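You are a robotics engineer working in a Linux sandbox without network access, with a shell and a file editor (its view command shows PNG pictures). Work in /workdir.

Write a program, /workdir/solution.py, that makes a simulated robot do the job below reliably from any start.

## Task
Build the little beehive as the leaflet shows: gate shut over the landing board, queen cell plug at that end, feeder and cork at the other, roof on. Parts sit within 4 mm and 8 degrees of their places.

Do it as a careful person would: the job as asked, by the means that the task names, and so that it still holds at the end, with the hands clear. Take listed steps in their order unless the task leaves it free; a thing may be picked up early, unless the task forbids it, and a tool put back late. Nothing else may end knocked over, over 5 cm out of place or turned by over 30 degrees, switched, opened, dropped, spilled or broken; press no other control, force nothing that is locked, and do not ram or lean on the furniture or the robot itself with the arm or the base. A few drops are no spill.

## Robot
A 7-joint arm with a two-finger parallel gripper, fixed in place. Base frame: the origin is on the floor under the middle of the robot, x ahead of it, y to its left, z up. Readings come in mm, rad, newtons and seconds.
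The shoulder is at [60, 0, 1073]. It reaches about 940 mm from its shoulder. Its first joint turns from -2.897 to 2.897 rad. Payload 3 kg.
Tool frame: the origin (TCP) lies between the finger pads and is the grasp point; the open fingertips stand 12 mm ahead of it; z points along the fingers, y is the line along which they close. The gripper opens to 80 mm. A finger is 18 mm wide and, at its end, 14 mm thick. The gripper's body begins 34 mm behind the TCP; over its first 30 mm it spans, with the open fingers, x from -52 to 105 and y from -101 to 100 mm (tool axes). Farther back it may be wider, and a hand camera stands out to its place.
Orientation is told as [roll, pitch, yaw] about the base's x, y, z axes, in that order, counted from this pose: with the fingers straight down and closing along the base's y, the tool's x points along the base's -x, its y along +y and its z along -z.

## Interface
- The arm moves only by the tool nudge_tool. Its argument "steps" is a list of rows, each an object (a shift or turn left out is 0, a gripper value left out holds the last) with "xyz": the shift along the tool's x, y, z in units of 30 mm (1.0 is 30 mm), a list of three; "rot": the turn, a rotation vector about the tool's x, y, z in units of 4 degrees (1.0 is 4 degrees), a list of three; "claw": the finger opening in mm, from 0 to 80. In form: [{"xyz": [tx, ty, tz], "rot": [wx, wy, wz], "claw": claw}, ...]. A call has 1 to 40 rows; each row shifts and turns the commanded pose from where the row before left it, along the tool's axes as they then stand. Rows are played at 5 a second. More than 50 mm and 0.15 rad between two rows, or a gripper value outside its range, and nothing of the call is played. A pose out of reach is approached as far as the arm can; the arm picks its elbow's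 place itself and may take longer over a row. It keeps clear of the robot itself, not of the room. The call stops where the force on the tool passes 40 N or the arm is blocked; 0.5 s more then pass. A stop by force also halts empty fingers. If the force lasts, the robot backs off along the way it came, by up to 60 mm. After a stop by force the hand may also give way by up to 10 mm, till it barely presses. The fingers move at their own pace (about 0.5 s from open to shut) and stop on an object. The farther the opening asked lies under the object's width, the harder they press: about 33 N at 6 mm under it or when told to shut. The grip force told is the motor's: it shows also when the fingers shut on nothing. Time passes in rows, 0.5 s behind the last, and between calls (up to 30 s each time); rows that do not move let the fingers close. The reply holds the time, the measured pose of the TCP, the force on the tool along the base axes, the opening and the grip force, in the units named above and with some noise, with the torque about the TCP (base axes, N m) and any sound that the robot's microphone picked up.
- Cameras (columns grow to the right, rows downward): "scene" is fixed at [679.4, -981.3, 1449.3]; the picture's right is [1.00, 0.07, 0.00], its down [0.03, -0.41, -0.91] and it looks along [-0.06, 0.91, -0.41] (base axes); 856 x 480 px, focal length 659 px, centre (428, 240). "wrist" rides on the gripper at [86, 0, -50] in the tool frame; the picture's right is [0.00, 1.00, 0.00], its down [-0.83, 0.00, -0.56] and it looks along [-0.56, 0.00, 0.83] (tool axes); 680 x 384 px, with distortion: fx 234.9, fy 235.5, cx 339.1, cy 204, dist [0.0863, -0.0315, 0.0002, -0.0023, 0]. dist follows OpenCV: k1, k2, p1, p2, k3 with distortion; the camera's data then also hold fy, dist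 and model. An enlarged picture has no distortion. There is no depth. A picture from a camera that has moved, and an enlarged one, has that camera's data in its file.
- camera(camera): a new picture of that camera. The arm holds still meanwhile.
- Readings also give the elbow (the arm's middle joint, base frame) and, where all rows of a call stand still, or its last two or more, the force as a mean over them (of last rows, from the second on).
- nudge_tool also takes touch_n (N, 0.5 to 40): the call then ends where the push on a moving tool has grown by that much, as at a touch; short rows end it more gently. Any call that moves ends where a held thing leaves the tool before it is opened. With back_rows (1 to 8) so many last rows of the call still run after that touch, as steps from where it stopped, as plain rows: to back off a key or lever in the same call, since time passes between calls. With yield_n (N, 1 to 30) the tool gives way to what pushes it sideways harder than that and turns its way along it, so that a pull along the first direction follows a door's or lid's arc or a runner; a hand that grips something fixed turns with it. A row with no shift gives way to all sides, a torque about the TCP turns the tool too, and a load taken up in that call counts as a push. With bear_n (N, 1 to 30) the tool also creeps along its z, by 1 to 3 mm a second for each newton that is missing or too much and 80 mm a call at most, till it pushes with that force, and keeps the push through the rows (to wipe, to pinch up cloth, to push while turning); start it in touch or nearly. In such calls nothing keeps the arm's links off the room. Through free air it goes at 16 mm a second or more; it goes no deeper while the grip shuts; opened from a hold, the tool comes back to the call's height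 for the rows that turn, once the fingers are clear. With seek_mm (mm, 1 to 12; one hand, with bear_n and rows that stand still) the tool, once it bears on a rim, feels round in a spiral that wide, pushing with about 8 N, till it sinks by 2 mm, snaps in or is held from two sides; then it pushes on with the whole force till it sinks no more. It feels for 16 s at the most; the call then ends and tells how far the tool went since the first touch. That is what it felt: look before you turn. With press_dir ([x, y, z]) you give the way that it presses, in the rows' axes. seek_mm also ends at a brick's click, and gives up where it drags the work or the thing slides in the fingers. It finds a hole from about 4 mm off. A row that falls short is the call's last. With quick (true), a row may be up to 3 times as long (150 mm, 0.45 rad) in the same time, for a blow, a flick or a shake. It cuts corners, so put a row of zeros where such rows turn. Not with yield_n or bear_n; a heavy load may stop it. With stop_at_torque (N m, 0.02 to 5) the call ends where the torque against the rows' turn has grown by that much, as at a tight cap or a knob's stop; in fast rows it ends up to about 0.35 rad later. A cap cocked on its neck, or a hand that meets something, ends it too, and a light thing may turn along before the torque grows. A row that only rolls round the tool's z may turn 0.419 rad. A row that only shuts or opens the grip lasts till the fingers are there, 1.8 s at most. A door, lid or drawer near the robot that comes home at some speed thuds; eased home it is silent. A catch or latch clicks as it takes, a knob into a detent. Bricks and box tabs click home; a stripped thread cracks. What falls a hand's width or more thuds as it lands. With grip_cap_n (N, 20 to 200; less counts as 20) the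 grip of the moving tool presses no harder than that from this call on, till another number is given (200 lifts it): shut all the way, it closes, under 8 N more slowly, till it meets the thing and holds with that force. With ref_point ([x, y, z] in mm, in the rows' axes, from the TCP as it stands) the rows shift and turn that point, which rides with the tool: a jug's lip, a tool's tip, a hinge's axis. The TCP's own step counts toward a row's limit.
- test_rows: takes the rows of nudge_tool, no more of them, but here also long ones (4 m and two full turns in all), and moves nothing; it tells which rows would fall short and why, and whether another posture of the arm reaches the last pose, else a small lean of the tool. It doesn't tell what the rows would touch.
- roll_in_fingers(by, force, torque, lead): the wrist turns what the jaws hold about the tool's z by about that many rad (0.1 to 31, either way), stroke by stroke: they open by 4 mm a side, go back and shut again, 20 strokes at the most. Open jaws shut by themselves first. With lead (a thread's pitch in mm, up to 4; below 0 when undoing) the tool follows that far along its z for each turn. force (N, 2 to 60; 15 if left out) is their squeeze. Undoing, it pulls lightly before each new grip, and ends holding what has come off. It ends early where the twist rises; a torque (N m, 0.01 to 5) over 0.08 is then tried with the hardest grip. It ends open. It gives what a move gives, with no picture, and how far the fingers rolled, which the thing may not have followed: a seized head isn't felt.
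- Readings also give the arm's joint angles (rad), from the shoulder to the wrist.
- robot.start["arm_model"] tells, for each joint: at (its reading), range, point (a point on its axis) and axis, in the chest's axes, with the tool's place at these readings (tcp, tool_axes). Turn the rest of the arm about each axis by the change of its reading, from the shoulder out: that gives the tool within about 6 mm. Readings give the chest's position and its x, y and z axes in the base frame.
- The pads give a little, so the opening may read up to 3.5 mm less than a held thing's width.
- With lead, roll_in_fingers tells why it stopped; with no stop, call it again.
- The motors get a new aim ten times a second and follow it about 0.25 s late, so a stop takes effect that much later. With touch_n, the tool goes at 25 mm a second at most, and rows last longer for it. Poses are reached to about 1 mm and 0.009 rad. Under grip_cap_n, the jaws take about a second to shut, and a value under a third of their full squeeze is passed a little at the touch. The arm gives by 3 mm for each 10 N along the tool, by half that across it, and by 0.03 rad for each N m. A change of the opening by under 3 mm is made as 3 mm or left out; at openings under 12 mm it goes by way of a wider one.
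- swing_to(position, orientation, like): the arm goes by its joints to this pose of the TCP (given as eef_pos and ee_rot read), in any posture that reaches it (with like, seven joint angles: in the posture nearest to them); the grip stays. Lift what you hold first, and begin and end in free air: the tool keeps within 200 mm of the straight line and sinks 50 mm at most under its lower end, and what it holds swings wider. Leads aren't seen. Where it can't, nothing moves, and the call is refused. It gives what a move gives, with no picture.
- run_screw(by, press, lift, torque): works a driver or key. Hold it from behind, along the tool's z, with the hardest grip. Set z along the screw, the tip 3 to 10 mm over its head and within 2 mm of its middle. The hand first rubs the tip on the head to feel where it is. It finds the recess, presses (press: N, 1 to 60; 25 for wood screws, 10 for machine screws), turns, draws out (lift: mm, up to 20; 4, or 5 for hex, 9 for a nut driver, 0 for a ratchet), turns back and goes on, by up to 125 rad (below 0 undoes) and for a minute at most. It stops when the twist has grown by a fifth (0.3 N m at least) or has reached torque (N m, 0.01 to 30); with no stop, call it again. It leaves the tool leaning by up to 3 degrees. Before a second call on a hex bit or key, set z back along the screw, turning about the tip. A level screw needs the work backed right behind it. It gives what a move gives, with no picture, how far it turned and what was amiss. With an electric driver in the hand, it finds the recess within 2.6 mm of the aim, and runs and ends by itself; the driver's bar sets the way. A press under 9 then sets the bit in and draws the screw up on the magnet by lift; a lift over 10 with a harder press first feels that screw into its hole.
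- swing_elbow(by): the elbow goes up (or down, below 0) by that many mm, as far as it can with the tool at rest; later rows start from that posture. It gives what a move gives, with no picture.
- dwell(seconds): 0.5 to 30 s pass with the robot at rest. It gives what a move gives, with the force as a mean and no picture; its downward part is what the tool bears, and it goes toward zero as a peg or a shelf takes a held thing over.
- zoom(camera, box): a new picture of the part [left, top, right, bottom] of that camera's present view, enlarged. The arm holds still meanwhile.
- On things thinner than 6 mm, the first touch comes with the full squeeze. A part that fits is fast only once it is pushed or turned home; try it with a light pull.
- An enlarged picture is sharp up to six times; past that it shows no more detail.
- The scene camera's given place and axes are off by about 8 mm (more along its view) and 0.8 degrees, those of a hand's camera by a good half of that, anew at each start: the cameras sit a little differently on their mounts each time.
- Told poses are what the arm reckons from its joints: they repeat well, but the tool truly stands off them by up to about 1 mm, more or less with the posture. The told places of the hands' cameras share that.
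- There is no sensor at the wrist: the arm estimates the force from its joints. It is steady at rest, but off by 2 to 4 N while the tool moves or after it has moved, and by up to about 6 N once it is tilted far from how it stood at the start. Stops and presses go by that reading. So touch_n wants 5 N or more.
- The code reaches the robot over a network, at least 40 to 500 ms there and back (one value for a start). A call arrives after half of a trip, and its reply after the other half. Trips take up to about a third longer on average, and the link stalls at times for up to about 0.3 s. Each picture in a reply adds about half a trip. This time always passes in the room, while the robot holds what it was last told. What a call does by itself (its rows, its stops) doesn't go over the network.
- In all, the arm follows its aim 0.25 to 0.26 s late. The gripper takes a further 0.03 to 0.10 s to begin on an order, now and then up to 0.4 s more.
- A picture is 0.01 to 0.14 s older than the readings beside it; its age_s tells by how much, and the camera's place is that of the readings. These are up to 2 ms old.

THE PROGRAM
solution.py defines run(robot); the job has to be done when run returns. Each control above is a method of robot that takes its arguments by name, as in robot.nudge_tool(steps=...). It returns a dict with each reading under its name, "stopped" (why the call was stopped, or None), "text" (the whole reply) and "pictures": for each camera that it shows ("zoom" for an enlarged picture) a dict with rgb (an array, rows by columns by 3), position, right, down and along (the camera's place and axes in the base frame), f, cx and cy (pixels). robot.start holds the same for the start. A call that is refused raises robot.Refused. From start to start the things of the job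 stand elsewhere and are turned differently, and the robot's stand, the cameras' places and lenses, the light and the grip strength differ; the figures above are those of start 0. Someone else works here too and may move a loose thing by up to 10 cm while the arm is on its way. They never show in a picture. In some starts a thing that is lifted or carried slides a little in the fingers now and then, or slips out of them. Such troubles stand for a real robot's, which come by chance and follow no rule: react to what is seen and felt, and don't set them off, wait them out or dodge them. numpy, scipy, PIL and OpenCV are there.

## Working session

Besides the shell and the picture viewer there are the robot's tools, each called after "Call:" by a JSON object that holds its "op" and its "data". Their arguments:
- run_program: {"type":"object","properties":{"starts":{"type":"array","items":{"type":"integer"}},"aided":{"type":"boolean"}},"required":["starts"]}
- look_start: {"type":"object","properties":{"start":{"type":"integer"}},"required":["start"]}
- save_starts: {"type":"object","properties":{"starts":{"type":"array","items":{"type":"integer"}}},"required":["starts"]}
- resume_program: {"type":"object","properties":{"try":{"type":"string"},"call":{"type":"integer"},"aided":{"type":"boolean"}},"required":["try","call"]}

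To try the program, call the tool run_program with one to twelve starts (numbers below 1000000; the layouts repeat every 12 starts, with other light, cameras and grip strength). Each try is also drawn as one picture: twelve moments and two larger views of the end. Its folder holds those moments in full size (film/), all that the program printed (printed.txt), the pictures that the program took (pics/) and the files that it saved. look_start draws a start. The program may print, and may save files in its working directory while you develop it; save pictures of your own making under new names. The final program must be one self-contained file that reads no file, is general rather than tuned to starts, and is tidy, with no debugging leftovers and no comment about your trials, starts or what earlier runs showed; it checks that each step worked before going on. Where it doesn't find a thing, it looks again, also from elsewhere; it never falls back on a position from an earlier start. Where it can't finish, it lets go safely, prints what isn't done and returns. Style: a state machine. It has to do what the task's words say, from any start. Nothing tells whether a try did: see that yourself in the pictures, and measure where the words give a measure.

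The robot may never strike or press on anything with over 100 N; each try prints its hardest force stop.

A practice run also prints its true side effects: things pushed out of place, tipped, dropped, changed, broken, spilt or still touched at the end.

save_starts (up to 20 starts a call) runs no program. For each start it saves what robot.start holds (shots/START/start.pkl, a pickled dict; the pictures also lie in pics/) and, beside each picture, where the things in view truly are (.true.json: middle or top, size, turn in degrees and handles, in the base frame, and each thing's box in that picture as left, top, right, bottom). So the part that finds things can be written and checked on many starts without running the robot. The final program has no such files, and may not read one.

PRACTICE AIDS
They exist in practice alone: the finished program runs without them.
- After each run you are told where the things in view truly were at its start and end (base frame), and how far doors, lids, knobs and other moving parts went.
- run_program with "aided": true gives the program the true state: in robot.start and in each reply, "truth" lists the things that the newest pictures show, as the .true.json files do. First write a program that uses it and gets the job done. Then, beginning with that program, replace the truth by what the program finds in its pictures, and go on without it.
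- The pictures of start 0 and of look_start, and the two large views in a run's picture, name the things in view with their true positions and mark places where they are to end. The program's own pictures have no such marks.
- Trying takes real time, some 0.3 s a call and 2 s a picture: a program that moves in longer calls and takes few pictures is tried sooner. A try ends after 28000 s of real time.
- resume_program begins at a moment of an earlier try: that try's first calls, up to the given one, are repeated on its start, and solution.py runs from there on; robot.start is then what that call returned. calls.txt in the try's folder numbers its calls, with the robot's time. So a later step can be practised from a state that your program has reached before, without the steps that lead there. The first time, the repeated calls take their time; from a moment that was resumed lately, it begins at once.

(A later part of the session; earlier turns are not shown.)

Call:
{"op": "run_program", "data": {"starts": [199,200,201,202,203,204,205,206,207,208,209,210]}}

```text
start 199: the program ran to its end; ended at 1124 s after 654 calls; force stops 2, the hardest at 40 N; side effects: none; picture: runs/047_start199/film.png
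truly, at the start (base frame, mm): hive floor middle [576.0, 298.0, 816.0], turned -61.0 degrees; notched side wall middle [421.0, 407.0, 790.0], turned -45.0 degrees; notched side wall middle [470.0, 456.0, 790.0], turned -45.0 degrees; blue end wall middle [520.0, 506.0, 804.0], turned -45.0 degrees; entrance wall middle [357.0, 343.0, 804.0], turned -45.0 degrees; wax frame middle [247.0, 481.0, 782.0], turned -45.0 degrees; wax frame middle [293.0, 527.0, 782.0], turned -45.0 degrees; wax frame middle [339.0, 573.0, 782.0], turned -45.0 degrees; red feeder middle [420.0, 707.0, 782.0], turned -109.0 degrees; entrance gate middle [433.0, 188.0, 745.0], turned -115.0 degrees; cover board middle [708.0, 199.0, 748.0], turned 47.0 degrees; cover board middle [754.0, 49.0, 748.0], turned -58.0 degrees; queen cell plug middle [560.0, 97.0, 750.0], turned -119.0 degrees; cork stopper middle [732.0, -32.0, 773.0], turned -45.0 degrees; hive roof middle [907.0, 164.0, 766.0], turned 156.0 degrees
truly, at the end (base frame, mm): hive floor middle [574.0, 295.0, 816.0], turned -61.0 degrees; notched side wall middle [619.0, 244.0, 814.0], turned 29.0 degrees; cover board middle [613.0, 316.0, 864.0], turned 119.0 degrees; cover board middle [561.0, 287.0, 864.0], turned -61.0 degrees; hive roof middle [587.0, 302.0, 897.0], turned -61.0 degrees; leaflet middle [763.0, 546.0, 873.0], turned -31.0 degrees
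The hive is built.

start 200: the program ran to its end; ended at 931 s after 601 calls; force stops 0; side effects: none; picture: runs/047_start200/film.png
truly, at the start (base frame, mm): hive floor middle [663.0, 384.0, 816.0], turned -134.0 degrees; notched side wall middle [421.0, 407.0, 790.0], turned -45.0 degrees; notched side wall middle [470.0, 456.0, 790.0], turned -45.0 degrees; blue end wall middle [520.0, 506.0, 804.0], turned -45.0 degrees; entrance wall middle [357.0, 343.0, 804.0], turned -45.0 degrees; wax frame middle [247.0, 481.0, 782.0], turned -45.0 degrees; wax frame middle [293.0, 527.0, 782.0], turned -45.0 degrees; wax frame middle [339.0, 573.0, 782.0], turned -45.0 degrees; red feeder middle [419.0, 663.0, 782.0], turned 125.0 degrees; entrance gate middle [513.0, 227.0, 745.0], turned -40.0 degrees; cover board middle [706.0, 157.0, 748.0], turned 47.0 degrees; cover board middle [774.0, 11.0, 748.0], turned -49.0 degrees; queen cell plug middle [591.0, 157.0, 750.0], turned -166.0 degrees; cork stopper middle [732.0, -32.0, 773.0], turned -45.0 degrees; hive roof middle [928.0, 114.0, 766.0], turned -55.0 degrees
truly, at the end (base frame, mm): hive floor middle [661.0, 386.0, 816.0], turned -134.0 degrees; notched side wall middle [626.0, 328.0, 814.0], turned -44.0 degrees; blue end wall middle [725.0, 325.0, 828.0], turned -134.0 degrees; entrance gate middle [606.0, 438.0, 809.0], turned -134.0 degrees; cover board middle [649.0, 396.0, 864.0], turned 46.0 degrees; cover board middle [693.0, 357.0, 864.0], turned -134.0 degrees; hive roof middle [671.0, 375.0, 897.0], turned -134.0 degrees; leaflet middle [856.0, 538.0, 873.0], turned -45.0 degrees
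Setback: the plug is not where it was
The hive is built.

start 201: the program ran to its end; ended at 1057 s after 627 calls; force stops 0; side effects: none; picture: runs/047_start201/film.png
truly, at the start (base frame, mm): hive floor middle [586.0, -35.0, 816.0], turned -89.0 degrees; notched side wall middle [585.0, 140.0, 790.0], turned -90.0 degrees; notched side wall middle [655.0, 140.0, 790.0], turned -90.0 degrees; blue end wall middle [725.0, 140.0, 804.0], turned -90.0 degrees; entrance wall middle [495.0, 140.0, 804.0], turned -90.0 degrees; wax frame middle [515.0, 315.0, 782.0], turned -90.0 degrees; wax frame middle [580.0, 315.0, 782.0], turned -90.0 degrees; wax frame middle [645.0, 315.0, 782.0], turned -90.0 degrees; red feeder middle [878.0, 373.0, 782.0], turned -34.0 degrees; entrance gate middle [561.0, -196.0, 745.0], turned 130.0 degrees; cover board middle [665.0, -212.0, 748.0], turned 24.0 degrees; cover board middle [575.0, -397.0, 748.0], turned -95.0 degrees; queen cell plug middle [523.0, -280.0, 750.0], turned 121.0 degrees; cork stopper middle [495.0, -390.0, 773.0], turned -90.0 degrees; hive roof middle [759.0, -495.0, 766.0], turned 45.0 degrees
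truly, at the end (base frame, mm): hive floor middle [586.0, -35.0, 816.0], turned -89.0 degrees; notched side wall middle [601.0, -101.0, 814.0], turned -179.0 degrees; cover board middle [570.0, -35.0, 864.0], turned 91.0 degrees; cover board middle [629.0, -34.0, 864.0], turned -90.0 degrees; hive roof middle [601.0, -35.0, 897.0], turned 91.0 degrees; leaflet middle [952.0, 63.0, 873.0], turned -80.0 degrees
Setback: the arm did not arrive (stopped in row 4: the held thing left the tool; the commanded pose is now the measured one)
Setback: the second frame slipped out of the fingers
The hive is built.

start 202: the program ran to its end; ended at 1147 s after 606 calls; force stops 1, the hardest at 40 N; side effects: none; picture: runs/047_start202/film.png
truly, at the start (base frame, mm): hive floor middle [618.0, 310.0, 816.0], turned -44.0 degrees; notched side wall middle [456.0, 442.0, 790.0], turned -45.0 degrees; notched side wall middle [506.0, 491.0, 790.0], turned -45.0 degrees; blue end wall middle [555.0, 541.0, 804.0], turned -45.0 degrees; entrance wall middle [392.0, 378.0, 804.0], turned -45.0 degrees; wax frame middle [283.0, 516.0, 782.0], turned -45.0 degrees; wax frame middle [329.0, 562.0, 782.0], turned -45.0 degrees; wax frame middle [375.0, 608.0, 782.0], turned -45.0 degrees; red feeder middle [543.0, 712.0, 782.0], turned -143.0 degrees; entrance gate middle [511.0, 184.0, 745.0], turned -64.0 degrees; cover board middle [765.0, 247.0, 748.0], turned 48.0 degrees; cover board middle [799.0, 79.0, 748.0], turned -45.0 degrees; queen cell plug middle [645.0, 98.0, 750.0], turned 123.0 degrees; cork stopper middle [767.0, 4.0, 773.0], turned -45.0 degrees; hive roof middle [922.0, 180.0, 766.0], turned 47.0 degrees
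truly, at the end (base frame, mm): hive floor middle [618.0, 308.0, 816.0], turned -44.0 degrees; notched side wall middle [675.0, 272.0, 814.0], turned -134.0 degrees; entrance wall middle [574.0, 263.0, 828.0], turned -44.0 degrees; entrance gate middle [565.0, 254.0, 809.0], turned -44.0 degrees; cover board middle [649.0, 339.0, 864.0], turned 135.0 degrees; cover board middle [607.0, 297.0, 864.0], turned -44.0 degrees; hive roof middle [628.0, 318.0, 897.0], turned 136.0 degrees; leaflet middle [884.0, 548.0, 873.0], turned -48.0 degrees
The hive is built.

start 203: the program ran to its end; ended at 964 s after 640 calls; force stops 0; side effects: none; picture: runs/047_start203/film.png
truly, at the start (base frame, mm): hive floor middle [491.0, 423.0, 816.0], turned 128.0 degrees; notched side wall middle [350.0, 548.0, 790.0], turned -45.0 degrees; notched side wall middle [400.0, 598.0, 790.0], turned -45.0 degrees; blue end wall middle [449.0, 647.0, 804.0], turned -45.0 degrees; entrance wall middle [286.0, 484.0, 804.0], turned -45.0 degrees; wax frame middle [177.0, 622.0, 782.0], turned -45.0 degrees; wax frame middle [269.0, 714.0, 782.0], turned -45.0 degrees; red feeder middle [398.0, 769.0, 782.0], turned 137.0 degrees; entrance gate middle [576.0, 292.0, 745.0], turned 117.0 degrees; cover board middle [696.0, 382.0, 748.0], turned 48.0 degrees; cover board middle [723.0, 175.0, 748.0], turned -45.0 degrees; queen cell plug middle [578.0, 191.0, 750.0], turned -31.0 degrees; cork stopper middle [661.0, 110.0, 773.0], turned -45.0 degrees; hive roof middle [913.0, 274.0, 766.0], turned 87.0 degrees
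truly, at the end (base frame, mm): hive floor middle [494.0, 426.0, 816.0], turned 128.0 degrees; notched side wall middle [523.0, 364.0, 814.0], turned -142.0 degrees; blue end wall middle [424.0, 371.0, 828.0], turned -52.0 degrees; cover board middle [460.0, 399.0, 864.0], turned 128.0 degrees; cover board middle [507.0, 434.0, 864.0], turned -52.0 degrees; hive roof middle [482.0, 417.0, 897.0], turned 128.0 degrees
The hive is built.

start 204: the program ran to its end; ended at 224 s after 132 calls; force stops 0; side effects: none; picture: runs/047_start204/film.png
truly, at the start (base frame, mm): hive floor middle [561.0, 330.0, 816.0], turned 138.0 degrees; notched side wall middle [385.0, 442.0, 790.0], turned -45.0 degrees; notched side wall middle [435.0, 491.0, 790.0], turned -45.0 degrees; blue end wall middle [484.0, 541.0, 804.0], turned -45.0 degrees; entrance wall middle [322.0, 378.0, 804.0], turned -45.0 degrees; wax frame middle [212.0, 516.0, 782.0], turned -45.0 degrees; wax frame middle [258.0, 562.0, 782.0], turned -45.0 degrees; wax frame middle [304.0, 608.0, 782.0], turned -45.0 degrees; red feeder middle [578.0, 576.0, 782.0], turned 152.0 degrees; entrance gate middle [546.0, 170.0, 758.0], turned 125.0 degrees; cover board middle [752.0, 325.0, 748.0], turned 49.0 degrees; cover board middle [733.0, 103.0, 748.0], turned -43.0 degrees; queen cell plug middle [624.0, 75.0, 750.0], turned 152.0 degrees; cork stopper middle [697.0, 4.0, 773.0], turned -45.0 degrees; hive roof middle [891.0, 187.0, 766.0], turned -114.0 degrees
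truly, at the end (base frame, mm): hive floor middle [561.0, 330.0, 816.0], turned 138.0 degrees; notched side wall middle [502.0, 363.0, 814.0], turned -132.0 degrees; notched side wall middle [601.0, 275.0, 814.0], turned -132.0 degrees; blue end wall middle [484.0, 541.0, 804.0], turned -45.0 degrees; entrance wall middle [321.0, 377.0, 804.0], turned -45.0 degrees; wax frame middle [212.0, 516.0, 782.0], turned -45.0 degrees; wax frame middle [258.0, 562.0, 782.0], turned -45.0 degrees; wax frame middle [304.0, 608.0, 782.0], turned -45.0 degrees; red feeder middle [578.0, 576.0, 782.0], turned 152.0 degrees; entrance gate middle [546.0, 170.0, 758.0], turned 125.0 degrees; cover board middle [752.0, 325.0, 748.0], turned 49.0 degrees; cover board middle [733.0, 103.0, 748.0], turned -43.0 degrees; queen cell plug middle [624.0, 75.0, 750.0], turned 152.0 degrees; cork stopper middle [697.0, 4.0, 773.0], turned -45.0 degrees; hive roof middle [891.0, 187.0, 766.0], turned -114.0 degrees
Setback: the arm did not arrive (stopped in row 5: the held thing left the tool; the commanded pose is now the measured one)
Setback: the entrance wall slipped out of the fingers
Setback: there is no free way for the hand
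Setback: there is no free way for the hand
Setback: there is no free way for the hand
Setback: there is no free way for the hand
Setback: there is no free way for the hand
Setback: there is no free way for the hand
Setback: there is no free way for the hand
Not done: entrance wall, blue wall, gate, first frame, second frame, third frame, feeder, first cover, second cover, queen cell plug, cork, roof

start 205: the program ran to its end; ended at 1088 s after 564 calls; force stops 0; side effects: none; picture: runs/047_start205/film.png
truly, at the start (base frame, mm): hive floor middle [546.0, 502.0, 816.0], turned 133.0 degrees; notched side wall middle [315.0, 513.0, 790.0], turned -45.0 degrees; notched side wall middle [364.0, 562.0, 790.0], turned -45.0 degrees; blue end wall middle [414.0, 612.0, 804.0], turned -45.0 degrees; entrance wall middle [251.0, 449.0, 804.0], turned -45.0 degrees; wax frame middle [141.0, 587.0, 782.0], turned -45.0 degrees; wax frame middle [187.0, 633.0, 782.0], turned -45.0 degrees; wax frame middle [233.0, 679.0, 782.0], turned -45.0 degrees; red feeder middle [361.0, 796.0, 782.0], turned 46.0 degrees; entrance gate middle [422.0, 303.0, 745.0], turned 102.0 degrees; cover board middle [604.0, 321.0, 748.0], turned 12.0 degrees; cover board middle [713.0, 121.0, 748.0], turned -25.0 degrees; queen cell plug middle [504.0, 255.0, 750.0], turned -117.0 degrees; cork stopper middle [626.0, 74.0, 773.0], turned -45.0 degrees; hive roof middle [890.0, 319.0, 766.0], turned -120.0 degrees
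truly, at the end (base frame, mm): hive floor middle [547.0, 504.0, 816.0], turned 133.0 degrees; notched side wall middle [582.0, 446.0, 814.0], turned 43.0 degrees; blue end wall middle [483.0, 443.0, 828.0], turned -47.0 degrees; cover board middle [559.0, 515.0, 864.0], turned 133.0 degrees; cover board middle [516.0, 474.0, 864.0], turned 133.0 degrees; hive roof middle [536.0, 494.0, 897.0], turned -47.0 degrees; leaflet middle [716.0, 677.0, 873.0], turned -41.0 degrees
Setback: the roof is not where it was
The hive is built.

start 206: the program ran to its end; ended at 1168 s after 664 calls; force stops 0; side effects: none; picture: runs/047_start206/film.png
truly, at the start (base frame, mm): hive floor middle [491.0, 392.0, 816.0], turned 125.0 degrees; notched side wall middle [315.0, 513.0, 790.0], turned -45.0 degrees; notched side wall middle [364.0, 562.0, 790.0], turned -45.0 degrees; blue end wall middle [414.0, 612.0, 804.0], turned -45.0 degrees; entrance wall middle [251.0, 449.0, 804.0], turned -45.0 degrees; wax frame middle [141.0, 587.0, 782.0], turned -45.0 degrees; wax frame middle [187.0, 633.0, 782.0], turned -45.0 degrees; wax frame middle [233.0, 679.0, 782.0], turned -45.0 degrees; red feeder middle [367.0, 839.0, 782.0], turned 175.0 degrees; entrance gate middle [410.0, 208.0, 745.0], turned -123.0 degrees; cover board middle [629.0, 274.0, 748.0], turned -144.0 degrees; cover board middle [680.0, 106.0, 748.0], turned 138.0 degrees; queen cell plug middle [497.0, 175.0, 750.0], turned 105.0 degrees; cork stopper middle [626.0, 74.0, 773.0], turned -45.0 degrees; hive roof middle [836.0, 241.0, 766.0], turned 42.0 degrees
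truly, at the end (base frame, mm): hive floor middle [492.0, 394.0, 816.0], turned 125.0 degrees; notched side wall middle [518.0, 332.0, 814.0], turned -145.0 degrees; blue end wall middle [420.0, 342.0, 828.0], turned -55.0 degrees; cover board middle [457.0, 369.0, 864.0], turned -55.0 degrees; cover board middle [505.0, 403.0, 864.0], turned 125.0 degrees; hive roof middle [480.0, 385.0, 897.0], turned 125.0 degrees; leaflet middle [631.0, 637.0, 873.0], turned -55.0 degrees
Setback: the plug is not where it was
The hive is built.

start 207: the program ran to its end; ended at 1086 s after 642 calls; force stops 0; side effects: none; picture: runs/047_start207/film.png
truly, at the start (base frame, mm): hive floor middle [593.0, 309.0, 816.0], turned -43.0 degrees; notched side wall middle [421.0, 407.0, 790.0], turned -45.0 degrees; notched side wall middle [470.0, 456.0, 790.0], turned -45.0 degrees; blue end wall middle [520.0, 506.0, 804.0], turned -45.0 degrees; entrance wall middle [357.0, 343.0, 804.0], turned -45.0 degrees; wax frame middle [247.0, 481.0, 782.0], turned -45.0 degrees; wax frame middle [293.0, 527.0, 782.0], turned -45.0 degrees; wax frame middle [339.0, 573.0, 782.0], turned -45.0 degrees; red feeder middle [521.0, 683.0, 782.0], turned -63.0 degrees; entrance gate middle [676.0, 123.0, 745.0], turned 54.0 degrees; cover board middle [780.0, 259.0, 748.0], turned 47.0 degrees; cover board middle [817.0, 43.0, 748.0], turned -52.0 degrees; queen cell plug middle [534.0, 156.0, 750.0], turned 77.0 degrees; cork stopper middle [732.0, -32.0, 773.0], turned -45.0 degrees; hive roof middle [917.0, 177.0, 766.0], turned -54.0 degrees
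truly, at the end (base frame, mm): hive floor middle [594.0, 307.0, 816.0], turned -43.0 degrees; notched side wall middle [652.0, 272.0, 814.0], turned -133.0 degrees; entrance wall middle [551.0, 260.0, 828.0], turned -43.0 degrees; entrance gate middle [542.0, 252.0, 809.0], turned -43.0 degrees; cover board middle [625.0, 340.0, 864.0], turned 137.0 degrees; cover board middle [583.0, 296.0, 864.0], turned -43.0 degrees; hive roof middle [604.0, 317.0, 897.0], turned -43.0 degrees; leaflet middle [817.0, 549.0, 873.0], turned -43.0 degrees
Setback: the arm did not arrive (stopped in row 14: the held thing left the tool; the commanded pose is now the measured one)
Setback: the feeder slipped out of the fingers
The hive is built.

start 208: the program ran to its end; ended at 993 s after 603 calls; force stops 0; side effects: none; picture: runs/047_start208/film.png
truly, at the start (base frame, mm): hive floor middle [522.0, 311.0, 816.0], turned -43.0 degrees; notched side wall middle [385.0, 442.0, 790.0], turned -45.0 degrees; notched side wall middle [435.0, 491.0, 790.0], turned -45.0 degrees; blue end wall middle [484.0, 541.0, 804.0], turned -45.0 degrees; entrance wall middle [322.0, 378.0, 804.0], turned -45.0 degrees; wax frame middle [212.0, 516.0, 782.0], turned -45.0 degrees; wax frame middle [258.0, 562.0, 782.0], turned -45.0 degrees; wax frame middle [304.0, 608.0, 782.0], turned -45.0 degrees; red feeder middle [389.0, 726.0, 782.0], turned 120.0 degrees; entrance gate middle [552.0, 142.0, 785.0], turned -45.0 degrees; cover board middle [693.0, 244.0, 748.0], turned 40.0 degrees; cover board middle [758.0, 42.0, 748.0], turned -37.0 degrees; queen cell plug middle [578.0, 189.0, 750.0], turned -175.0 degrees; cork stopper middle [697.0, 4.0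, 773.0], turned -45.0 degrees; hive roof middle [924.0, 161.0, 766.0], turned -60.0 degrees
truly, at the end (base frame, mm): hive floor middle [521.0, 309.0, 816.0], turned -43.0 degrees; notched side wall middle [579.0, 276.0, 814.0], turned -133.0 degrees; entrance wall middle [478.0, 263.0, 828.0], turned -43.0 degrees; entrance gate middle [470.0, 254.0, 809.0], turned -43.0 degrees; cover board middle [510.0, 299.0, 864.0], turned 137.0 degrees; cover board middle [551.0, 342.0, 864.0], turned -43.0 degrees; hive roof middle [532.0, 320.0, 897.0], turned -43.0 degrees; leaflet middle [766.0, 556.0, 873.0], turned -55.0 degrees
The hive is built.

start 209: the program ran to its end; ended at 1199 s after 581 calls; force stops 0; side effects: none; picture: runs/047_start209/film.png
truly, at the start (base frame, mm): hive floor middle [471.0, 363.0, 816.0], turned -46.0 degrees; notched side wall middle [350.0, 477.0, 790.0], turned -45.0 degrees; notched side wall middle [400.0, 527.0, 790.0], turned -45.0 degrees; blue end wall middle [449.0, 576.0, 804.0], turned -45.0 degrees; entrance wall middle [286.0, 414.0, 804.0], turned -45.0 degrees; wax frame middle [177.0, 552.0, 782.0], turned -45.0 degrees; wax frame middle [223.0, 598.0, 782.0], turned -45.0 degrees; wax frame middle [269.0, 643.0, 782.0], turned -45.0 degrees; red feeder middle [381.0, 735.0, 782.0], turned -171.0 degrees; entrance gate middle [589.0, 206.0, 745.0], turned 115.0 degrees; cover board middle [630.0, 315.0, 748.0], turned 58.0 degrees; cover board middle [688.0, 156.0, 748.0], turned -45.0 degrees; queen cell plug middle [575.0, 85.0, 750.0], turned -136.0 degrees; cork stopper middle [661.0, 39.0, 773.0], turned -45.0 degrees; hive roof middle [905.0, 221.0, 766.0], turned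 21.0 degrees
truly, at the end (base frame, mm): hive floor middle [471.0, 361.0, 816.0], turned -46.0 degrees; notched side wall middle [527.0, 324.0, 814.0], turned -136.0 degrees; entrance wall middle [426.0, 317.0, 828.0], turned -46.0 degrees; entrance gate middle [417.0, 309.0, 809.0], turned -46.0 degrees; cover board middle [502.0, 392.0, 864.0], turned 134.0 degrees; cover board middle [459.0, 351.0, 864.0], turned -46.0 degrees; hive roof middle [482.0, 371.0, 897.0], turned 134.0 degrees; leaflet middle [678.0, 597.0, 873.0], turned -43.0 degrees
The hive is built.

start 210: the program ran to its end; ended at 1046 s after 673 calls; force stops 0; side effects: none; picture: runs/047_start210/film.png
truly, at the start (base frame, mm): hive floor middle [538.0, 376.0, 816.0], turned -39.0 degrees; notched side wall middle [385.0, 513.0, 790.0], turned -45.0 degrees; notched side wall middle [435.0, 562.0, 790.0], turned -45.0 degrees; blue end wall middle [484.0, 612.0, 804.0], turned -45.0 degrees; entrance wall middle [322.0, 449.0, 804.0], turned -45.0 degrees; wax frame middle [212.0, 587.0, 782.0], turned -45.0 degrees; wax frame middle [258.0, 633.0, 782.0], turned -45.0 degrees; wax frame middle [304.0, 679.0, 782.0], turned -45.0 degrees; red feeder middle [400.0, 771.0, 782.0], turned -179.0 degrees; entrance gate middle [449.0, 237.0, 745.0], turned 88.0 degrees; cover board middle [674.0, 297.0, 748.0], turned 48.0 degrees; cover board middle [762.0, 104.0, 748.0], turned -45.0 degrees; queen cell plug middle [609.0, 148.0, 750.0], turned -95.0 degrees; cork stopper middle [697.0, 74.0, 773.0], turned -45.0 degrees; hive roof middle [851.0, 246.0, 766.0], turned 45.0 degrees
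truly, at the end (base frame, mm): hive floor middle [538.0, 375.0, 816.0], turned -39.0 degrees; notched side wall middle [599.0, 344.0, 814.0], turned -129.0 degrees; entrance wall middle [497.0, 326.0, 828.0], turned -39.0 degrees; entrance gate middle [490.0, 317.0, 809.0], turned -39.0 degrees; cover board middle [566.0, 409.0, 864.0], turned 141.0 degrees; cover board middle [530.0, 362.0, 864.0], turned -39.0 degrees; hive roof middle [548.0, 386.0, 897.0], turned 140.0 degrees; leaflet middle [885.0, 557.0, 873.0], turned -50.0 degrees
The hive is built.
```

```bash
cd /workdir; tail -32 runs/047_start204/log.txt | cut -c1-220; tail -22 runs/047_start204/calls.txt | cut -c1-200
```

```text
[106 369s]   measure [1.1  1.01 1.07 0.98] [-0.32  0.31  0.12] 0.3
[106 369s] STATE choose second side wall
[106 369s] CHECKPOINT 106 2 table 740.2
[106 369s] STATE locate entrance wall
[106 369s] STATE plan entrance wall
[107 370s]   route hold [   0.     0.   111.9 -180.     0.     0. ] tool polar [ 55.39 464.44 852.12   0.     0.    79.54] berth hive [ 34.8  657.16 875.59   0.    -0.   -76.26]
[107 370s] STATE grasp entrance wall
[110 373s]   sight entrance 1.16 [ 1.41  0.7  -0.01  0.13 -0.13  0.04]
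[113 376s]   gap 11.1 squeeze 27.2
[115 379s]   in hand 0.87 [ 0.25  0.45  0.01  0.18 -0.43  0.12]
[115 379s] STATE carry entrance wall
[116 381s]   stop: stopped in row 5: the held thing left the tool; the commanded pose is now the measured one [ 0.7  0.9 -1.1]
[116 381s]   off [  34.8   657.16 1023.59    0.     -0.    -76.26] [ 209.04 -178.33   -0.29    0.4     0.05 -176.45] [129.  80.  43.] [ 0.81 -0.2   0.15  2.42  0.03  0.92 -1.42]
[116 381s] SETBACK  the arm did not arrive (stopped in row 5: the held thing left the tool; the commanded pose is now the measured one)
[116 381s] STATE recover entrance wall
[116 381s] SETBACK  the entrance wall slipped out of the fingers
[116 381s] STATE recover entrance wall
[118 383s] SETBACK  there is no free way for the hand
[118 383s] STATE recover entrance wall
[120 384s] SETBACK  there is no free way for the hand
[120 384s] STATE recover entrance wall
[122 385s] SETBACK  there is no free way for the hand
[122 385s] STATE recover entrance wall
[124 386s] SETBACK  there is no free way for the hand
[124 386s] STATE recover entrance wall
[126 387s] SETBACK  there is no free way for the hand
[126 387s] STATE recover entrance wall
[128 389s] SETBACK  there is no free way for the hand
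[128 389s] STATE recover entrance wall
[130 390s] SETBACK  there is no free way for the hand
[130 390s] STATE recover entrance wall
[131 391s] STATE give_up entrance wall
111 200.1 s nudge_tool
112 202.8 s nudge_tool
113 204.1 s nudge_tool
114 205.6 s nudge_tool
115 205.7 s zoom
116 207.5 s nudge_tool
117 208.3 s nudge_tool
118 209.6 s nudge_tool
119 210.7 s nudge_tool
120 211.6 s nudge_tool
121 212.5 s nudge_tool
122 213.3 s nudge_tool
123 214.3 s nudge_tool
124 215.1 s nudge_tool
125 216.1 s nudge_tool
126 217.0 s nudge_tool
127 217.9 s nudge_tool
128 218.8 s nudge_tool
129 219.7 s nudge_tool
130 220.6 s nudge_tool
131 221.6 s nudge_tool
132 224.0 s nudge_tool
```

```bash
cd /workdir; sed -n 1,200p src/60_scene.py
```

```text
# ---------------------------------------------------------------- the scene

SHOULDER_OVER_FOOT = 333.0
CRUISE = POST_TOP + 24
CERTAIN, FOUND, STILL_THERE = 0.78, 0.6, 0.35
ALL_SIDES = (-85, 0, 85, 170)
FENCE = 165.0
NEAR_RING = [(bearing, 450, 400, 0.26) for bearing in (-36, -12, 12, 32)]
OUTLOOKS = [(bearing, 500, 380, -0.2) for bearing in (-14, 14)]
FAR_RING = [(bearing, 640, 320, 0.17) for bearing in (38, 19, 0, -20, -40)]
INVENTORY = ({"roof": 1, "side": 2, "blue": 1, "entrance": 1, "frame": 3, "feeder": 1},
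             {"wall rack": 1, "frame rack": 1, "cover": 2, "block": 1},
             {"stand": 1, "gate": 1, "plug": 1, "cork": 1})


class Scene:
    """What is known of the table and the things on it, and the safe ways for the hand among them."""

    def __init__(self, robot):
        self.arm = Arm(robot)
        self.camera = Camera(robot, self.arm)
        self.bodies, self.outposts, self.ground = [], [], None
        self.table = self.arm.shoulder[2] - SHOULDER_OVER_FOOT
        picture = robot.start["pictures"]["scene"]
        eye, along = np.array(picture["position"]), np.array(picture["along"])
        self.bearing = heading(eye + along * (self.table + 120 - eye[2]) / along[2] - self.arm.shoulder)

    def every(self, kind):
        return [body for body in self.bodies if body.kind == kind]

    def one(self, kind):
        return next(iter(self.every(kind)), None)

    @property
    def middle(self):
        return self.arm.from_polar([self.bearing, 660, self.table, 0, 0, 0])[:3, 3]

    @property
    def load(self):
        return next((body for body in self.bodies if body.held), None)

    def besides(self, *bodies):
        return [body for body in self.bodies if body not in bodies]

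    def rested(self, body):
        """The body's pose, set right down on the table, or a peg's on its block, if it nearly rests there."""
        rise = self.table + BLOCK_TOP - body.pose[2, 3]
        if body.kind in PEGS and body.pose[2, 2] > 0.98 and abs(rise) < 5:
            return raised(levelled(body.pose), rise)
        for rest in RESTS[body.kind]:
            upward = body.pose[:3, :3] @ rest[2, :3]
            rise = self.table + apply(rest, body.shape.middle)[2] - body.middle[2]
            if angle_between(upward, UP) < 6 and abs(rise) < 5:
                return raised(body.pivot @ twist([0, 0, 0, *np.cross(upward, UP)]) @ inv(body.pivot) @ body.pose, rise)
        return body.pose

    # -- room to move

    def room_for(self, shape, pose, ignore=(), limit=25.0):
        """How far a shape at this pose is from the things on the table."""
        for body in self.besides(self.load, *ignore):
            limit = separation(shape, pose, body.shape, body.pose, limit)
        return limit

    def room_for_forearm(self, tool, ignore=(), limit=25.0):
        """How far the forearm is from the table and the things on it."""
        links = self.arm.links(tool)
        limit = min(limit, links[:, 2].min() - LINK_RADIUS - self.table)
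        for body in self.besides(self.load, *ignore):
            if np.linalg.norm(links - body.middle, axis=1).min() < body.shape.radius + LINK_RADIUS + limit:
                points = apply(body.pose, body.shape.cloud[::3])
                limit = min(limit, np.linalg.norm(points[:, None] - links, axis=2).min() - LINK_RADIUS)
        return limit

    def carried(self, tool):
        """The shapes that move with the tool, each with its pose."""
        load = [(self.load.shape, tool @ self.load.pose)] if self.load else []
        return [(hand_shape(round(self.arm.gap)), tool)] + load

    def lowest(self, tool):
        return min(apply(pose, shape.points)[:, 2].min() for shape, pose in self.carried(tool)) - self.table

    def room_at(self, tool, limit=25.0):
        """The room round the arm with the hand as it is now, and round its load."""
        limit = self.room_for_forearm(tool, limit=min(limit, self.lowest(tool)))
        for shape, pose in self.carried(tool):
            limit = self.room_for(shape, pose, limit=limit)
        return limit

    def lifted(self, tool, height):
        """The pose above this one where nothing of hand and load hangs lower than the height."""
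        return raised(tool, max(0, height - self.lowest(tool)))

    def cruising(self, tool, extra=0):
        """The pose above this one from which hand and load pass over the hive."""
        return self.arm.within_reach(self.lifted(tool, CRUISE + extra), 4)

    def inland(self, tool):
        """A low way from the pose that takes a small load away from the table's edge before it is lifted high."""
        def worth(end):
            return min(self.depth_in_kit(apply(end @ self.load.pose, self.load.shape.middle)), 110)

        if self.load and self.load.kind in ("gate", *PEGS) and self.lowest(tool) < 80:
            ends = [(length, shift(*length * turn("z", yaw)[:3, 0] + 15 * UP) @ tool)
                    for length in (40, 70, 100, 140) for yaw in range(0, 360, 20)]
            for _, end in sorted(ends, key=lambda pair: pair[0] / 10 - worth(pair[1])):
                poses = [] if worth(end) < worth(tool) + 20 else divide(tool, [end, self.cruising(end)], 20, 12)
                if poses and all(self.room_at(pose, 13) > 12 and self.arm.leeway(pose)[0] > 4 for pose in poses):
                    return [tool, end]
        return [tool]

    def way_to(self, goal, start):
        """The poses of a free way: direct if that is clear, else over the top of things."""
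        direct = self.arm.arc(start, goal)
        if goal[2, 2] < -0.93 or apart(start, goal)[0] < 100:
            if all(self.room_at(pose, 13) > 12 for pose in divide(start, direct, 25, 12)):
                return direct
        low = self.inland(start)
        for extra, inward in itertools.product((0, 50, 120), (0, 70, 150)):
            first, last = (self.cruising(pose, extra) for pose in (low[-1], goal))
            between = [self.arm.within_reach(self.arm.from_polar(self.arm.polar(pose) - (0, inward, 0, 0, 0, 0)), 4)
                       for pose in (first, last)]
            way = [first, between[0], *(self.cruising(pose, extra) for pose in self.arm.arc(*between)), last]
            if all(self.room_at(pose, 13) > 12 for pose in divide(first, way, 30, 15)):
                return low[1:] + way + [goal]
        raise Setback("there is no free way for the hand")

    def travel(self, goal):
        """Takes the hand to the pose; a leaning hand comes down only once the elbow is up."""
        way = self.way_to(goal, self.arm.aim)
        for leg in (way[:-1], way[-1:]) if goal[2, 2] > -0.93 and len(way) > 1 else (way,):
            self.arm.go(*leg, speed=170 if self.load else 230, rest=1)
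            self.arm.raise_elbow()

    # -- looking

    def fenced(self, tool):
        """Whether the hand keeps near the kit, and so off the room's walls."""
        outline = cv2.convexHull(np.float32([self.arm.shoulder[:2], *self.outposts]))
        return not self.outposts or all(cv2.pointPolygonTest(outline, (x, y), True) > -FENCE
                                        for x, y, _ in apply(tool, hand_shape(80).points[::25]))

    def viewpoint(self, point, roll, distance, lean=16):
        """A free pose from which the camera has the point in the middle of its view, or None."""
        for share, extra in itertools.product((1, 0.5, 0), range(0, 300, 30)):
            facing = turn("z", heading(point - self.arm.shoulder) + share * roll) @ turn("y", lean) @ DOWN
            eye = point - (distance + extra) * (facing @ self.camera.seat)[:3, 2]
            pose = self.arm.within_reach(shift(*eye) @ facing @ shift(*-self.camera.seat[:3, 3]), 20)
            if self.room_at(pose) > 20 and self.fenced(pose):
                return pose
        return None

    def exposure(self, body, tool):
        """The share of the body's edges that the camera would see from this pose."""
        eye = (tool @ self.camera.seat)[:3, 3]
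        points = apply(body.pose, body.shape.points[body.shape.facing(apply(inv(body.pose), eye))])
        for other in self.besides(self.load):
            back = inv(other.pose)
            points = points[~other.shape.hides(apply(back, points), apply(back, eye))]
        return len(points) / len(body.shape.points)

    def best_sides(self, body, distance, lean):
        """The two rolls of the hand, well apart, from which the body shows best."""
        present, worth = self.arm.polar(self.arm.aim)[5], {}
        for roll in range(-100, 190, 20):
            pose = self.viewpoint(body.middle, roll, distance, lean)
            if pose is not None and abs(self.arm.polar(pose)[5] - roll) < 15:
                worth[roll] = self.exposure(body, pose) * distance / np.linalg.norm(pose[:3, 3] - body.middle)
        best = max([*worth.values(), 0.01])
        pairs = [(a, b) for a in worth for b in worth if 60 <= abs(a - b) <= 100]
        return max(pairs, key=lambda pair: (worth[pair[0]] + worth[pair[1]]) / best - abs(pair[0] - present) / 600,
                   default=(-40, 40))

    def shoot(self, *bodies, margin=15):
        """A picture of the bodies and the margin round them."""
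        corners = np.array(list(itertools.product(SIGNS, repeat=3)))
        return self.camera.shoot(np.vstack([
            apply(self.arm.aim @ body.pose if body.held else body.pose,
                  body.shape.middle + corners * (body.shape.high - body.shape.middle + margin)) for body in bodies]))

    def views_of(self, body, rolls, distance, margin=15, lean=16):
        """Pictures of the body from several sides."""
        views = []
        self.arm.fingers(80)
        for roll in rolls or self.best_sides(body, distance, lean):
            pose = self.viewpoint(body.middle, roll, distance, lean)
            if pose is not None:
                self.travel(pose)
                views.append(self.shoot(body, margin=margin))
        if not views:
            raise Setback(f"there is no room to look at the {body.kind}")
        return views

    def sweep(self, stations=NEAR_RING + FAR_RING, turned=0):
        """Pictures of the whole table."""
        views = []
        self.arm.fingers(80)
        for bearing, radius, height, lean in stations:
            pose = self.arm.from_polar([self.bearing + bearing + turned, radius, self.table + height, 0, lean, 0])
```

```bash
cd /workdir; sed -n 200,335p src/60_scene.py; sed -n 351,410p src/60_scene.py
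```

```text
            pose = self.arm.from_polar([self.bearing + bearing + turned, radius, self.table + height, 0, lean, 0])
            high = self.lifted(self.arm.aim, 300)
            self.arm.go(high, *self.arm.arc(high, pose), speed=240, rest=1)
            self.arm.raise_elbow()
            views.append(self.camera.shoot())
        return views

    def chart(self, views, known, table=None):
        return Chart(views, known, self.middle, 520, table or self.table)

    def learn_table_tone(self, views):
        spots = np.array([self.arm.from_polar([self.bearing + bearing, radius, self.table, 0, 0, 0])[:3, 3]
                          for bearing in range(-30, 31, 3) for radius in range(520, 860, 30)])
        tones = [tone(view.sample(view.project(spots)[0][None])[0])[view.shows(spots, [])] for view in views]
        self.camera.table_tone = np.median(np.concatenate(tones), axis=0)

    def find_hive(self, views):
        """Looks for the hive's floor, first level with the arm's foot and then at other heights."""
        for height in self.table + np.array([0, -30, 30, -60, 60]):
            for pose in self.chart(views, [], height).candidates("hive", 0, 2):
                hive = Body("hive", pose)
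                best = best_views(hive, views, [], 1)
                fit(hive, best, [], spread(5, 5, 7, 0.5, 0.5, 2))
                if merit_of(hive, best, []) > 0.7:
                    hive.pose = levelled(hive.pose)
                    return hive
        raise Setback("the hive's floor is not in sight")

    def calibrate(self, hive, views):
        """Finds how the camera sits on the hand, from the hive as it shows from several sides."""
        sightings, points = [], hive.shape.points[::100]
        for view in views:
            seen = Body("hive", hive.pose)
            if view.shows(apply(seen.pose, points), []).mean() > 0.7:
                if fit(seen, [view], [], spread(6, 6, 8, 0.5, 0.5, 1)) > 0.55:
                    sightings.append((view.told, apply(inv(view.pose) @ seen.pose, points)))

        def misfit(x):
            true = apply(hive.pose @ twist([*x[6:9], 0, 0, x[9]]), points)
            return np.concatenate([(apply(told @ twist(x[:6]), local) - true).ravel() for told, local in sightings]
                                  + [x[:6] / spread(10, 10, 10, 1, 1, 1)])

        if len(sightings) < 4:
            raise Setback("the hive's floor does not show well enough")
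        x = least_squares(misfit, np.zeros(10), loss="soft_l1").x
        self.camera.error, hive.pose = twist(x[:6]), hive.pose @ twist([*x[6:9], 0, 0, x[9]])
        for _ in range(2):
            settle({hive: spread(2, 2, 2, 0.01, 0.01, 1)}, views, self.bodies, spread(2, 2, 2, 0.3, 0.3, 0.3))
        self.table = hive.pose[2, 3]

    def sightings(self, body, views, middle, half):
        """Where the views may show the body, at rest or fallen, within so far of the middle; the likeliest first."""
        others = self.besides(body, *body.riders)
        known = [other for other in others if other.kind not in ("block", "stand")]
        found = search(body, Chart(views, known, middle, half + 60, self.table), others, 3, fallen=True)
        if body.kind != "hive":
            top = middle[2] + 50 if half < 100 else self.table + CRUISE
            low, high = np.r_[middle[:2] - half, self.table], np.r_[middle[:2] + half, top]
            found += search_fallen(body, views, others, low, high)
        found = [(merit * min(1, uncovered(other, others) / (0.3 if body.kind in PEGS else 0.7)), other)
                 for merit, other in found if self.depth_in_kit(other.middle) > -FENCE]
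        return sorted(found, key=lambda pair: -pair[0])

    def leads(self, body):
        """Yields likely poses of a lost body: where it was last seen, round there, and then on the whole table."""
        if body.lost:
            yield body
        below = body.twin(raised(body.pose, min(0, self.table + 60 - body.middle[2])))
        for near in (True, False):
            views = self.views_of(below, (-70, 0, 70), 300, 130) if near else self.sweep(turned=-6)
            places = []
            for merit, lead in self.sightings(body, views, *((below.middle, 220) if near else (self.middle, 460))):
                new = all(np.linalg.norm(lead.middle - place) > 60 for place in places)
                if new and merit > STILL_THERE and len(places) < 3:
                    places.append(lead.middle)
                    yield lead

    def refind(self, body):
        """Finds a body that has been moved or has fallen; each lead gets a close look from all sides."""
        results = []
        for lead in self.leads(body):
            views = self.views_of(lead, ALL_SIDES, 170 + 0.8 * body.shape.radius, 45, 12)
            results += [(merit, found, views) for merit, found in self.sightings(body, views, lead.middle, 55)[:1]]
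            log("  refind", body.kind, lead.middle.round(), *[(round(m, 2), f.middle.round(), f.pose[2, :3]) for m, f, _ in results[-1:]])
            if results and results[-1][0] > CERTAIN:
                break
        merit, found, views = max(results, key=lambda result: result[0], default=(0, None, None))
        if merit < FOUND:
            raise Setback(f"the {body.kind} is not in sight")
        body.put(found.pose)
        body.lost = False
        if body.kind == "entrance":
            face_rails(body, views, self.bodies)
        overlay(views[-1], self.bodies, "refind_" + body.kind)

    def confirm(self, body, views):
        """Fits a standing body to new pictures and tells whether it has shifted; it is a setback if it is gone."""
        before = body.pose
        fit_either(body, views, self.bodies, on_table(2, 1), on_table(7, 3), 0.1)
        share = edge_share(body, views, self.bodies)
        log("  confirm", body.kind, round(share, 2), six(inv(before) @ body.pose)[[0, 1, 5]])
        if share < STILL_THERE:
            body.put(before)
            raise Setback(f"the {body.kind} is not where it was")
        return apart(before, body.pose)[0] > 4

    def missing(self, group):
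        return {kind: count - len(self.every(kind)) for kind, count in group.items() if count > len(self.every(kind))}

    def take_stock(self, views, around=None):
        """Searches the views for everything that is not known yet, big things first."""
        for group in filter(self.missing, INVENTORY):
            middle, half = (around.middle, 240) if around else (self.middle, 520)
            chart = Chart(views, self.bodies, middle, half, self.table)
            for kind, count in self.missing(group).items():
                for merit, body in search(Body(kind), chart, self.bodies, count):
                    log("  found", kind, round(merit, 2), body.middle.round())
                    if merit > FOUND:
                        self.enter(body, views)

    def look_closer(self):
        """Searches for what is still missing in closer pictures round the things that are known."""
        for body in [body for kind in ("block", "gate", "cover", "blue") for body in self.every(kind)]:
            if any(map(self.missing, INVENTORY)):
                self.take_stock(self.views_of(body, (-60, 0, 60), 260, 130), body)

    def enter(self, body, views):
        if body.kind == "entrance":
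            face_rails(body, views, self.bodies)
        self.bodies.append(body)

    def depth_in_kit(self, point):
        """How far the point is inside the area that the kit first took up, where there is sure to be table."""
        return cv2.pointPolygonTest(self.ground, (point[0], point[1]), True)

    def free_spots(self, near, radius, ample):
    def touch_table(self):
        """The table's true height, felt with the fingertips on the hive's nearest post."""
        hive = self.one("hive")
        tops = apply(hive.pose, [(69 * a, 77 * b, POST_TOP + FINGERTIP) for a in SIGNS for b in SIGNS])
        top = min(tops, key=lambda point: np.linalg.norm(point - self.arm.shoulder))
        pose = shift(*top) @ turn("z", heading(top - self.arm.shoulder)) @ DOWN
        self.arm.fingers(0)
        self.travel(raised(pose, 45))
        if self.confirm(hive.twin(hive.pose), [self.shoot(hive)]):
            raise Setback("the hive has been moved")
        self.arm.go(raised(pose, 10), speed=100, rest=1)
        touched = not self.arm.feel(raised(pose, -8), 5, 8)
        height = self.arm.pose[2, 3] - top[2]
        self.arm.go(raised(pose, 45))
        return self.table + height if touched else self.table

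    def survey(self):
        """Finds the table and the kit, and calibrates the camera on the way."""
        views = self.sweep(NEAR_RING)
        self.learn_table_tone(views)
        hive = self.find_hive(views)
        self.bodies, self.table, self.bearing = [hive], hive.pose[2, 3], heading(hive.middle - self.arm.shoulder)
        views += self.sweep(OUTLOOKS + FAR_RING)
        self.learn_table_tone(views)
        for turned in (0, -12, 12):
            views += self.sweep(OUTLOOKS, turned) if turned else []
            found = search(Body("leaflet"), self.chart(views, [hive]), [hive])
            self.bodies += [body for merit, body in found if merit > FOUND]
            if self.one("leaflet"):
                break
        views += self.views_of(hive, ALL_SIDES, 300, lean=20)
        self.calibrate(hive, views)
        for leaflet in self.every("leaflet"):
            fit(leaflet, views, self.bodies, spread(4, 4, 2, 1, 1, 1))
            self.bodies = self.besides(leaflet) + [Body("easel", leaflet.pose)]
        self.take_stock(views)
        self.outposts = [body.middle[:2] for body in self.bodies if body.kind not in ("easel", "gate", "plug")]
        self.look_closer()
        feet = np.vstack([apply(body.pose, body.shape.points)
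                          for body in self.bodies if body.kind not in ("gate", "plug")])
        self.ground = cv2.convexHull(np.float32(feet[feet[:, 2] < self.table + 6, :2]))
        table = self.touch_table()
        log("  table", self.table, table, [(b.kind, b.middle.round()) for b in self.bodies])
        standing = [body for body in self.bodies if body.kind in ("hive", "roof", "cover", "block")]
        for body in self.bodies:
            body.pose = raised(body.pose, table - self.table)
        self.camera.error = shift(*(table - self.table) * np.array([0, 0.56, -0.83])) @ self.camera.error
        self.table = table
        for body in standing:
            body.pose = levelled(raised(body.pose, table - body.pose[2, 3]))
        for _ in range(2):
            settle({body: spread(2, 2, 0.03, 0.01, 0.01, 1) for body in standing}, views, self.bodies,
                   spread(2, 2, 2, 0.3, 0.3, 0.3))
        for body in self.bodies:
            if body.kind in ("feeder", "gate", *SMALL, *RACKS):
                body.pose = self.rested(body)
                settle({body: on_table(2, 2)}, views, self.bodies)
            if body.kind in RACKED:
                body.pose = raised(body.pose, table - body.pose[2, 3])
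```

```bash
cd /workdir; cat src/30_arm.py
```

```text
# ---------------------------------------------------------------- the arm

DOWN = turn("y", 180)
UPPER_ARM, FOREARM, WRIST_OFFSET, HAND_LENGTH, LINK_RADIUS = 326.6, 392.8, 88.0, 207.0, 62.0
FOREARM_SKEW, STRUT_OFFSET, CLOSEST_WRIST = 0.212, 70.0, 290.0
FINGERTIP = 12.0
MAX_ROWS = 40


class Setback(Exception):
    """A step did not work out and has to be begun again."""


def tool_pose(reply):
    return shift(*reply["eef_pos"]) @ twist(
        np.r_[0, 0, 0, Rotation.from_euler("xyz", reply["ee_rot"]).as_rotvec()]) @ DOWN


def rows_through(start, poses):
    rows = []
    for a, b in zip([start] + poses, poses):
        step = untwist(inv(a) @ b)
        rows.append({"xyz": (step[:3] / 30).tolist(), "rot": (np.degrees(step[3:]) / 4).tolist()})
    return rows


def divide(start, poses, step, angle=7.5):
    """The way through the poses in steps no longer than given."""
    way = []
    for a, b in zip([start] + poses, poses):
        distance, rotation = apart(a, b)
        count = int(np.ceil(max(distance / step, rotation / angle) - 1e-6))
        way += [blend(a, b, (k + 1) / count) for k in range(count)]
    return way or poses[-1:]


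class Arm:
    """Moves the tool through poses in the base frame and keeps the latest readings."""

    def __init__(self, robot):
        self.robot = robot
        self.shoulder = np.add(robot.start["chest position"], robot.start["arm_model"]["point"][0])
        self.note(robot.start)
        self.aim = self.pose

    def note(self, reply):
        self.pose = tool_pose(reply)
        self.gap, self.squeeze = reply["finger_gap"], reply["grasp_force"]
        self.joints, self.elbow = np.array(reply["joint angles"]), np.array(reply["elbow"])
        self.stopped = reply["stopped"]

    def follow(self, way, rest=0, **options):
        """Plays one row for each pose; tells whether the tool got to the last."""
        way = way + way[-1:] * rest
        for first in range(0, len(way), MAX_ROWS):
            part = way[first:first + MAX_ROWS]
            start = self.aim
            reply = self.robot.nudge_tool(steps=rows_through(start, part), **options)
            self.note(reply)
            distance, rotation = apart(self.pose, part[-1])
            short = "out of reach" in reply["text"] and (distance > 3 or rotation > 1.5)
            self.aim = self.pose if self.stopped or short else part[-1]
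            if self.stopped and "row's line" in self.stopped:
                self.aim = min(divide(start, part, 0.25, 1),
                               key=lambda pose: np.linalg.norm(pose[:3, 3] - self.pose[:3, 3]))
            if self.stopped or short or distance > 15 or rotation > 5:
                log("  off", self.polar(part[-1]), six(inv(part[-1]) @ self.pose), np.round(self.leeway(part[-1])), self.joints)
                return False
        return True

    def move(self, *poses, speed=150, rest=0, **options):
        """Goes straight from pose to pose."""
        return self.follow(divide(self.aim, list(poses), speed / 5), rest, **options)

    def go(self, *poses, **options):
        """A move that has to arrive."""
        if not self.move(*poses, **options):
            raise Setback(f"the arm did not arrive ({self.stopped or 'out of reach'})")

    def feel(self, pose, force=6, speed=20):
        """Goes straight towards the pose until something is touched."""
        length = apart(self.aim, pose)[0]
        near = blend(self.aim, pose, max(0, 1 - 9 / max(length, 1)))
        way = divide(self.aim, [near], speed / 5) if length > 9 else []
        return self.follow(way + divide(near, [pose], 1.5), touch_n=force)

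    def fingers(self, opening):
        """Opens or shuts the fingers; where a stop halts them, they are told again."""
        for _ in range(3):
            self.note(self.robot.nudge_tool(steps=[{"claw": float(np.clip(opening, 0, 80))}]))
            if not self.stopped:
                return
            self.aim = self.pose

    def raise_elbow(self):
        """Brings the elbow back up if it has drifted to the side."""
        if np.linalg.norm(self.elbow - self.shoulder - self.posture(self.pose)[1]) > 35:
            log("  elbow", self.joints, (self.elbow - self.shoulder - self.posture(self.pose)[1]).round())
            self.note(self.robot.swing_elbow(by=300))
            log("  elbow", self.joints, (self.elbow - self.shoulder - self.posture(self.pose)[1]).round())

    def untwine(self):
        """Takes the arm, by its joints, out of a twisted posture; the tool must be high over everything."""
        bearing, _, height, *_ = self.polar(self.pose)
        pose = self.from_polar([bearing, 560, height, 0, 0, 45])
        orientation = Rotation.from_matrix((pose @ DOWN)[:3, :3]).as_euler("xyz")
        self.note(self.robot.swing_to(position=pose[:3, 3].tolist(), orientation=orientation.tolist(),
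                                      like=[np.radians(bearing), 0.1, 0, 2, 0, 1.1, -0.8]))
        self.aim = self.pose

    def posture(self, pose):
        """The wrist and the elbow, seen from the shoulder, and the axes of the forearm and of the wrist's hinge."""
        axis = pose[:3, 2]
        flange = pose[:3, 3] - HAND_LENGTH * axis - self.shoulder
        hinge = unit(cross(UP, flange))
        for _ in range(3):
            wrist = flange - WRIST_OFFSET * unit(cross(axis, hinge))
            length, left = np.linalg.norm(wrist), unit(cross(UP, wrist))
            slope = np.arccos(min(1, (FOREARM ** 2 + length ** 2 - UPPER_ARM ** 2) / (2 * FOREARM * length)))
            link, forearm = ((np.cos(angle) * wrist + np.sin(angle) * cross(left, wrist)) / length
                             for angle in (slope, slope + FOREARM_SKEW))
            hinge = cross(forearm, axis)
            hinge = unit(hinge + (0.1 + max(0, -hinge @ left)) * left)
        return wrist, wrist - FOREARM * link, forearm, hinge

    def leeway(self, pose):
        """How far the arm is, in mm or degrees, from being stretched, from being cramped and from its roll's stops."""
        wrist, _, forearm, hinge = self.posture(pose)
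        axis, left, length = pose[:3, 2], unit(cross(UP, wrist)), np.linalg.norm(wrist)
        bend = np.degrees(np.arctan2(cross(forearm, axis) @ left, forearm @ axis))
        sideways = np.degrees(abs(np.arcsin(axis @ left)))
        cramp = min(length - CLOSEST_WRIST, bend + 18, 12 + 1.5 * max(bend, 0) - sideways)
        roll = self.polar(pose)[5]
        roll += (np.degrees(np.arctan2(pose[:3, 0] @ -hinge, pose[:3, 1] @ hinge)) - roll + 180) % 360 - 180
        return UPPER_ARM + FOREARM - length, cramp, 164 - abs(roll - 45)

    def links(self, pose):
        """Points along the middle of the forearm and of the strut on its left side."""
        wrist, elbow, forearm, hinge = self.posture(pose)
        strut = wrist + STRUT_OFFSET * hinge
        return self.shoulder + np.vstack([np.linspace(wrist, elbow, 10), np.linspace(strut, strut - 150 * forearm, 5)])

    def polar(self, pose):
        """Bearing, radius, height, the lean in the frame of that bearing, and the roll about the tool."""
        offset = pose[:3, 3] - self.shoulder
        bearing = heading(offset)
        local = turn("z", -bearing) @ pose
        axis = cross(-UP, local[:3, 2])
        lean = unit(axis) * np.radians(angle_between(-UP, local[:3, 2]))
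        roll = heading((inv(twist(np.r_[0, 0, 0, lean])) @ local @ DOWN)[:3, 0])
        return np.array([bearing, np.hypot(*offset[:2]), pose[2, 3], lean[0], lean[1], (roll + 135) % 360 - 135])

    def from_polar(self, values):
        bearing, radius, height, lean_x, lean_y, roll = values
        return (shift(*self.shoulder[:2]) @ turn("z", bearing) @ shift(radius, 0, height)
                @ twist([0, 0, 0, lean_x, lean_y, 0]) @ turn("z", roll) @ DOWN)

    def within_reach(self, pose, spare=12):
        """The pose, moved towards the robot or away from it as far as it has to be."""
        values = self.polar(pose)
        while self.leeway(self.from_polar(values))[1] < 0 and values[1] < 700:
            values[1] += 10
        while self.leeway(self.from_polar(values))[0] < spare and values[1] > 300:
            values[1] -= 5
        return self.from_polar(values)

    def arc(self, start, goal):
        """Poses on a way round the shoulder that keeps the last joint within its range."""
        a, b = self.polar(start), self.polar(goal)
        change = b - a
        length = np.linalg.norm([np.radians(change[0]) * (a[1] + b[1]) / 2, change[1], change[2]])
        count = int(np.ceil(max(length / 130, abs(change[5]) / 35, np.linalg.norm(change[3:5]) / 0.4, 1e-6)))
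        return [self.within_reach(self.from_polar(a + change * k / count), 6) for k in range(1, count)] + [goal]

    def can_follow(self, poses):
        """Asks the robot whether it would reach the poses, one after the other."""
        try:
            reply = self.robot.test_rows(steps=rows_through(self.aim, poses[:MAX_ROWS]))
        except self.robot.Refused:
            return False
        return "would fall short" not in reply
```

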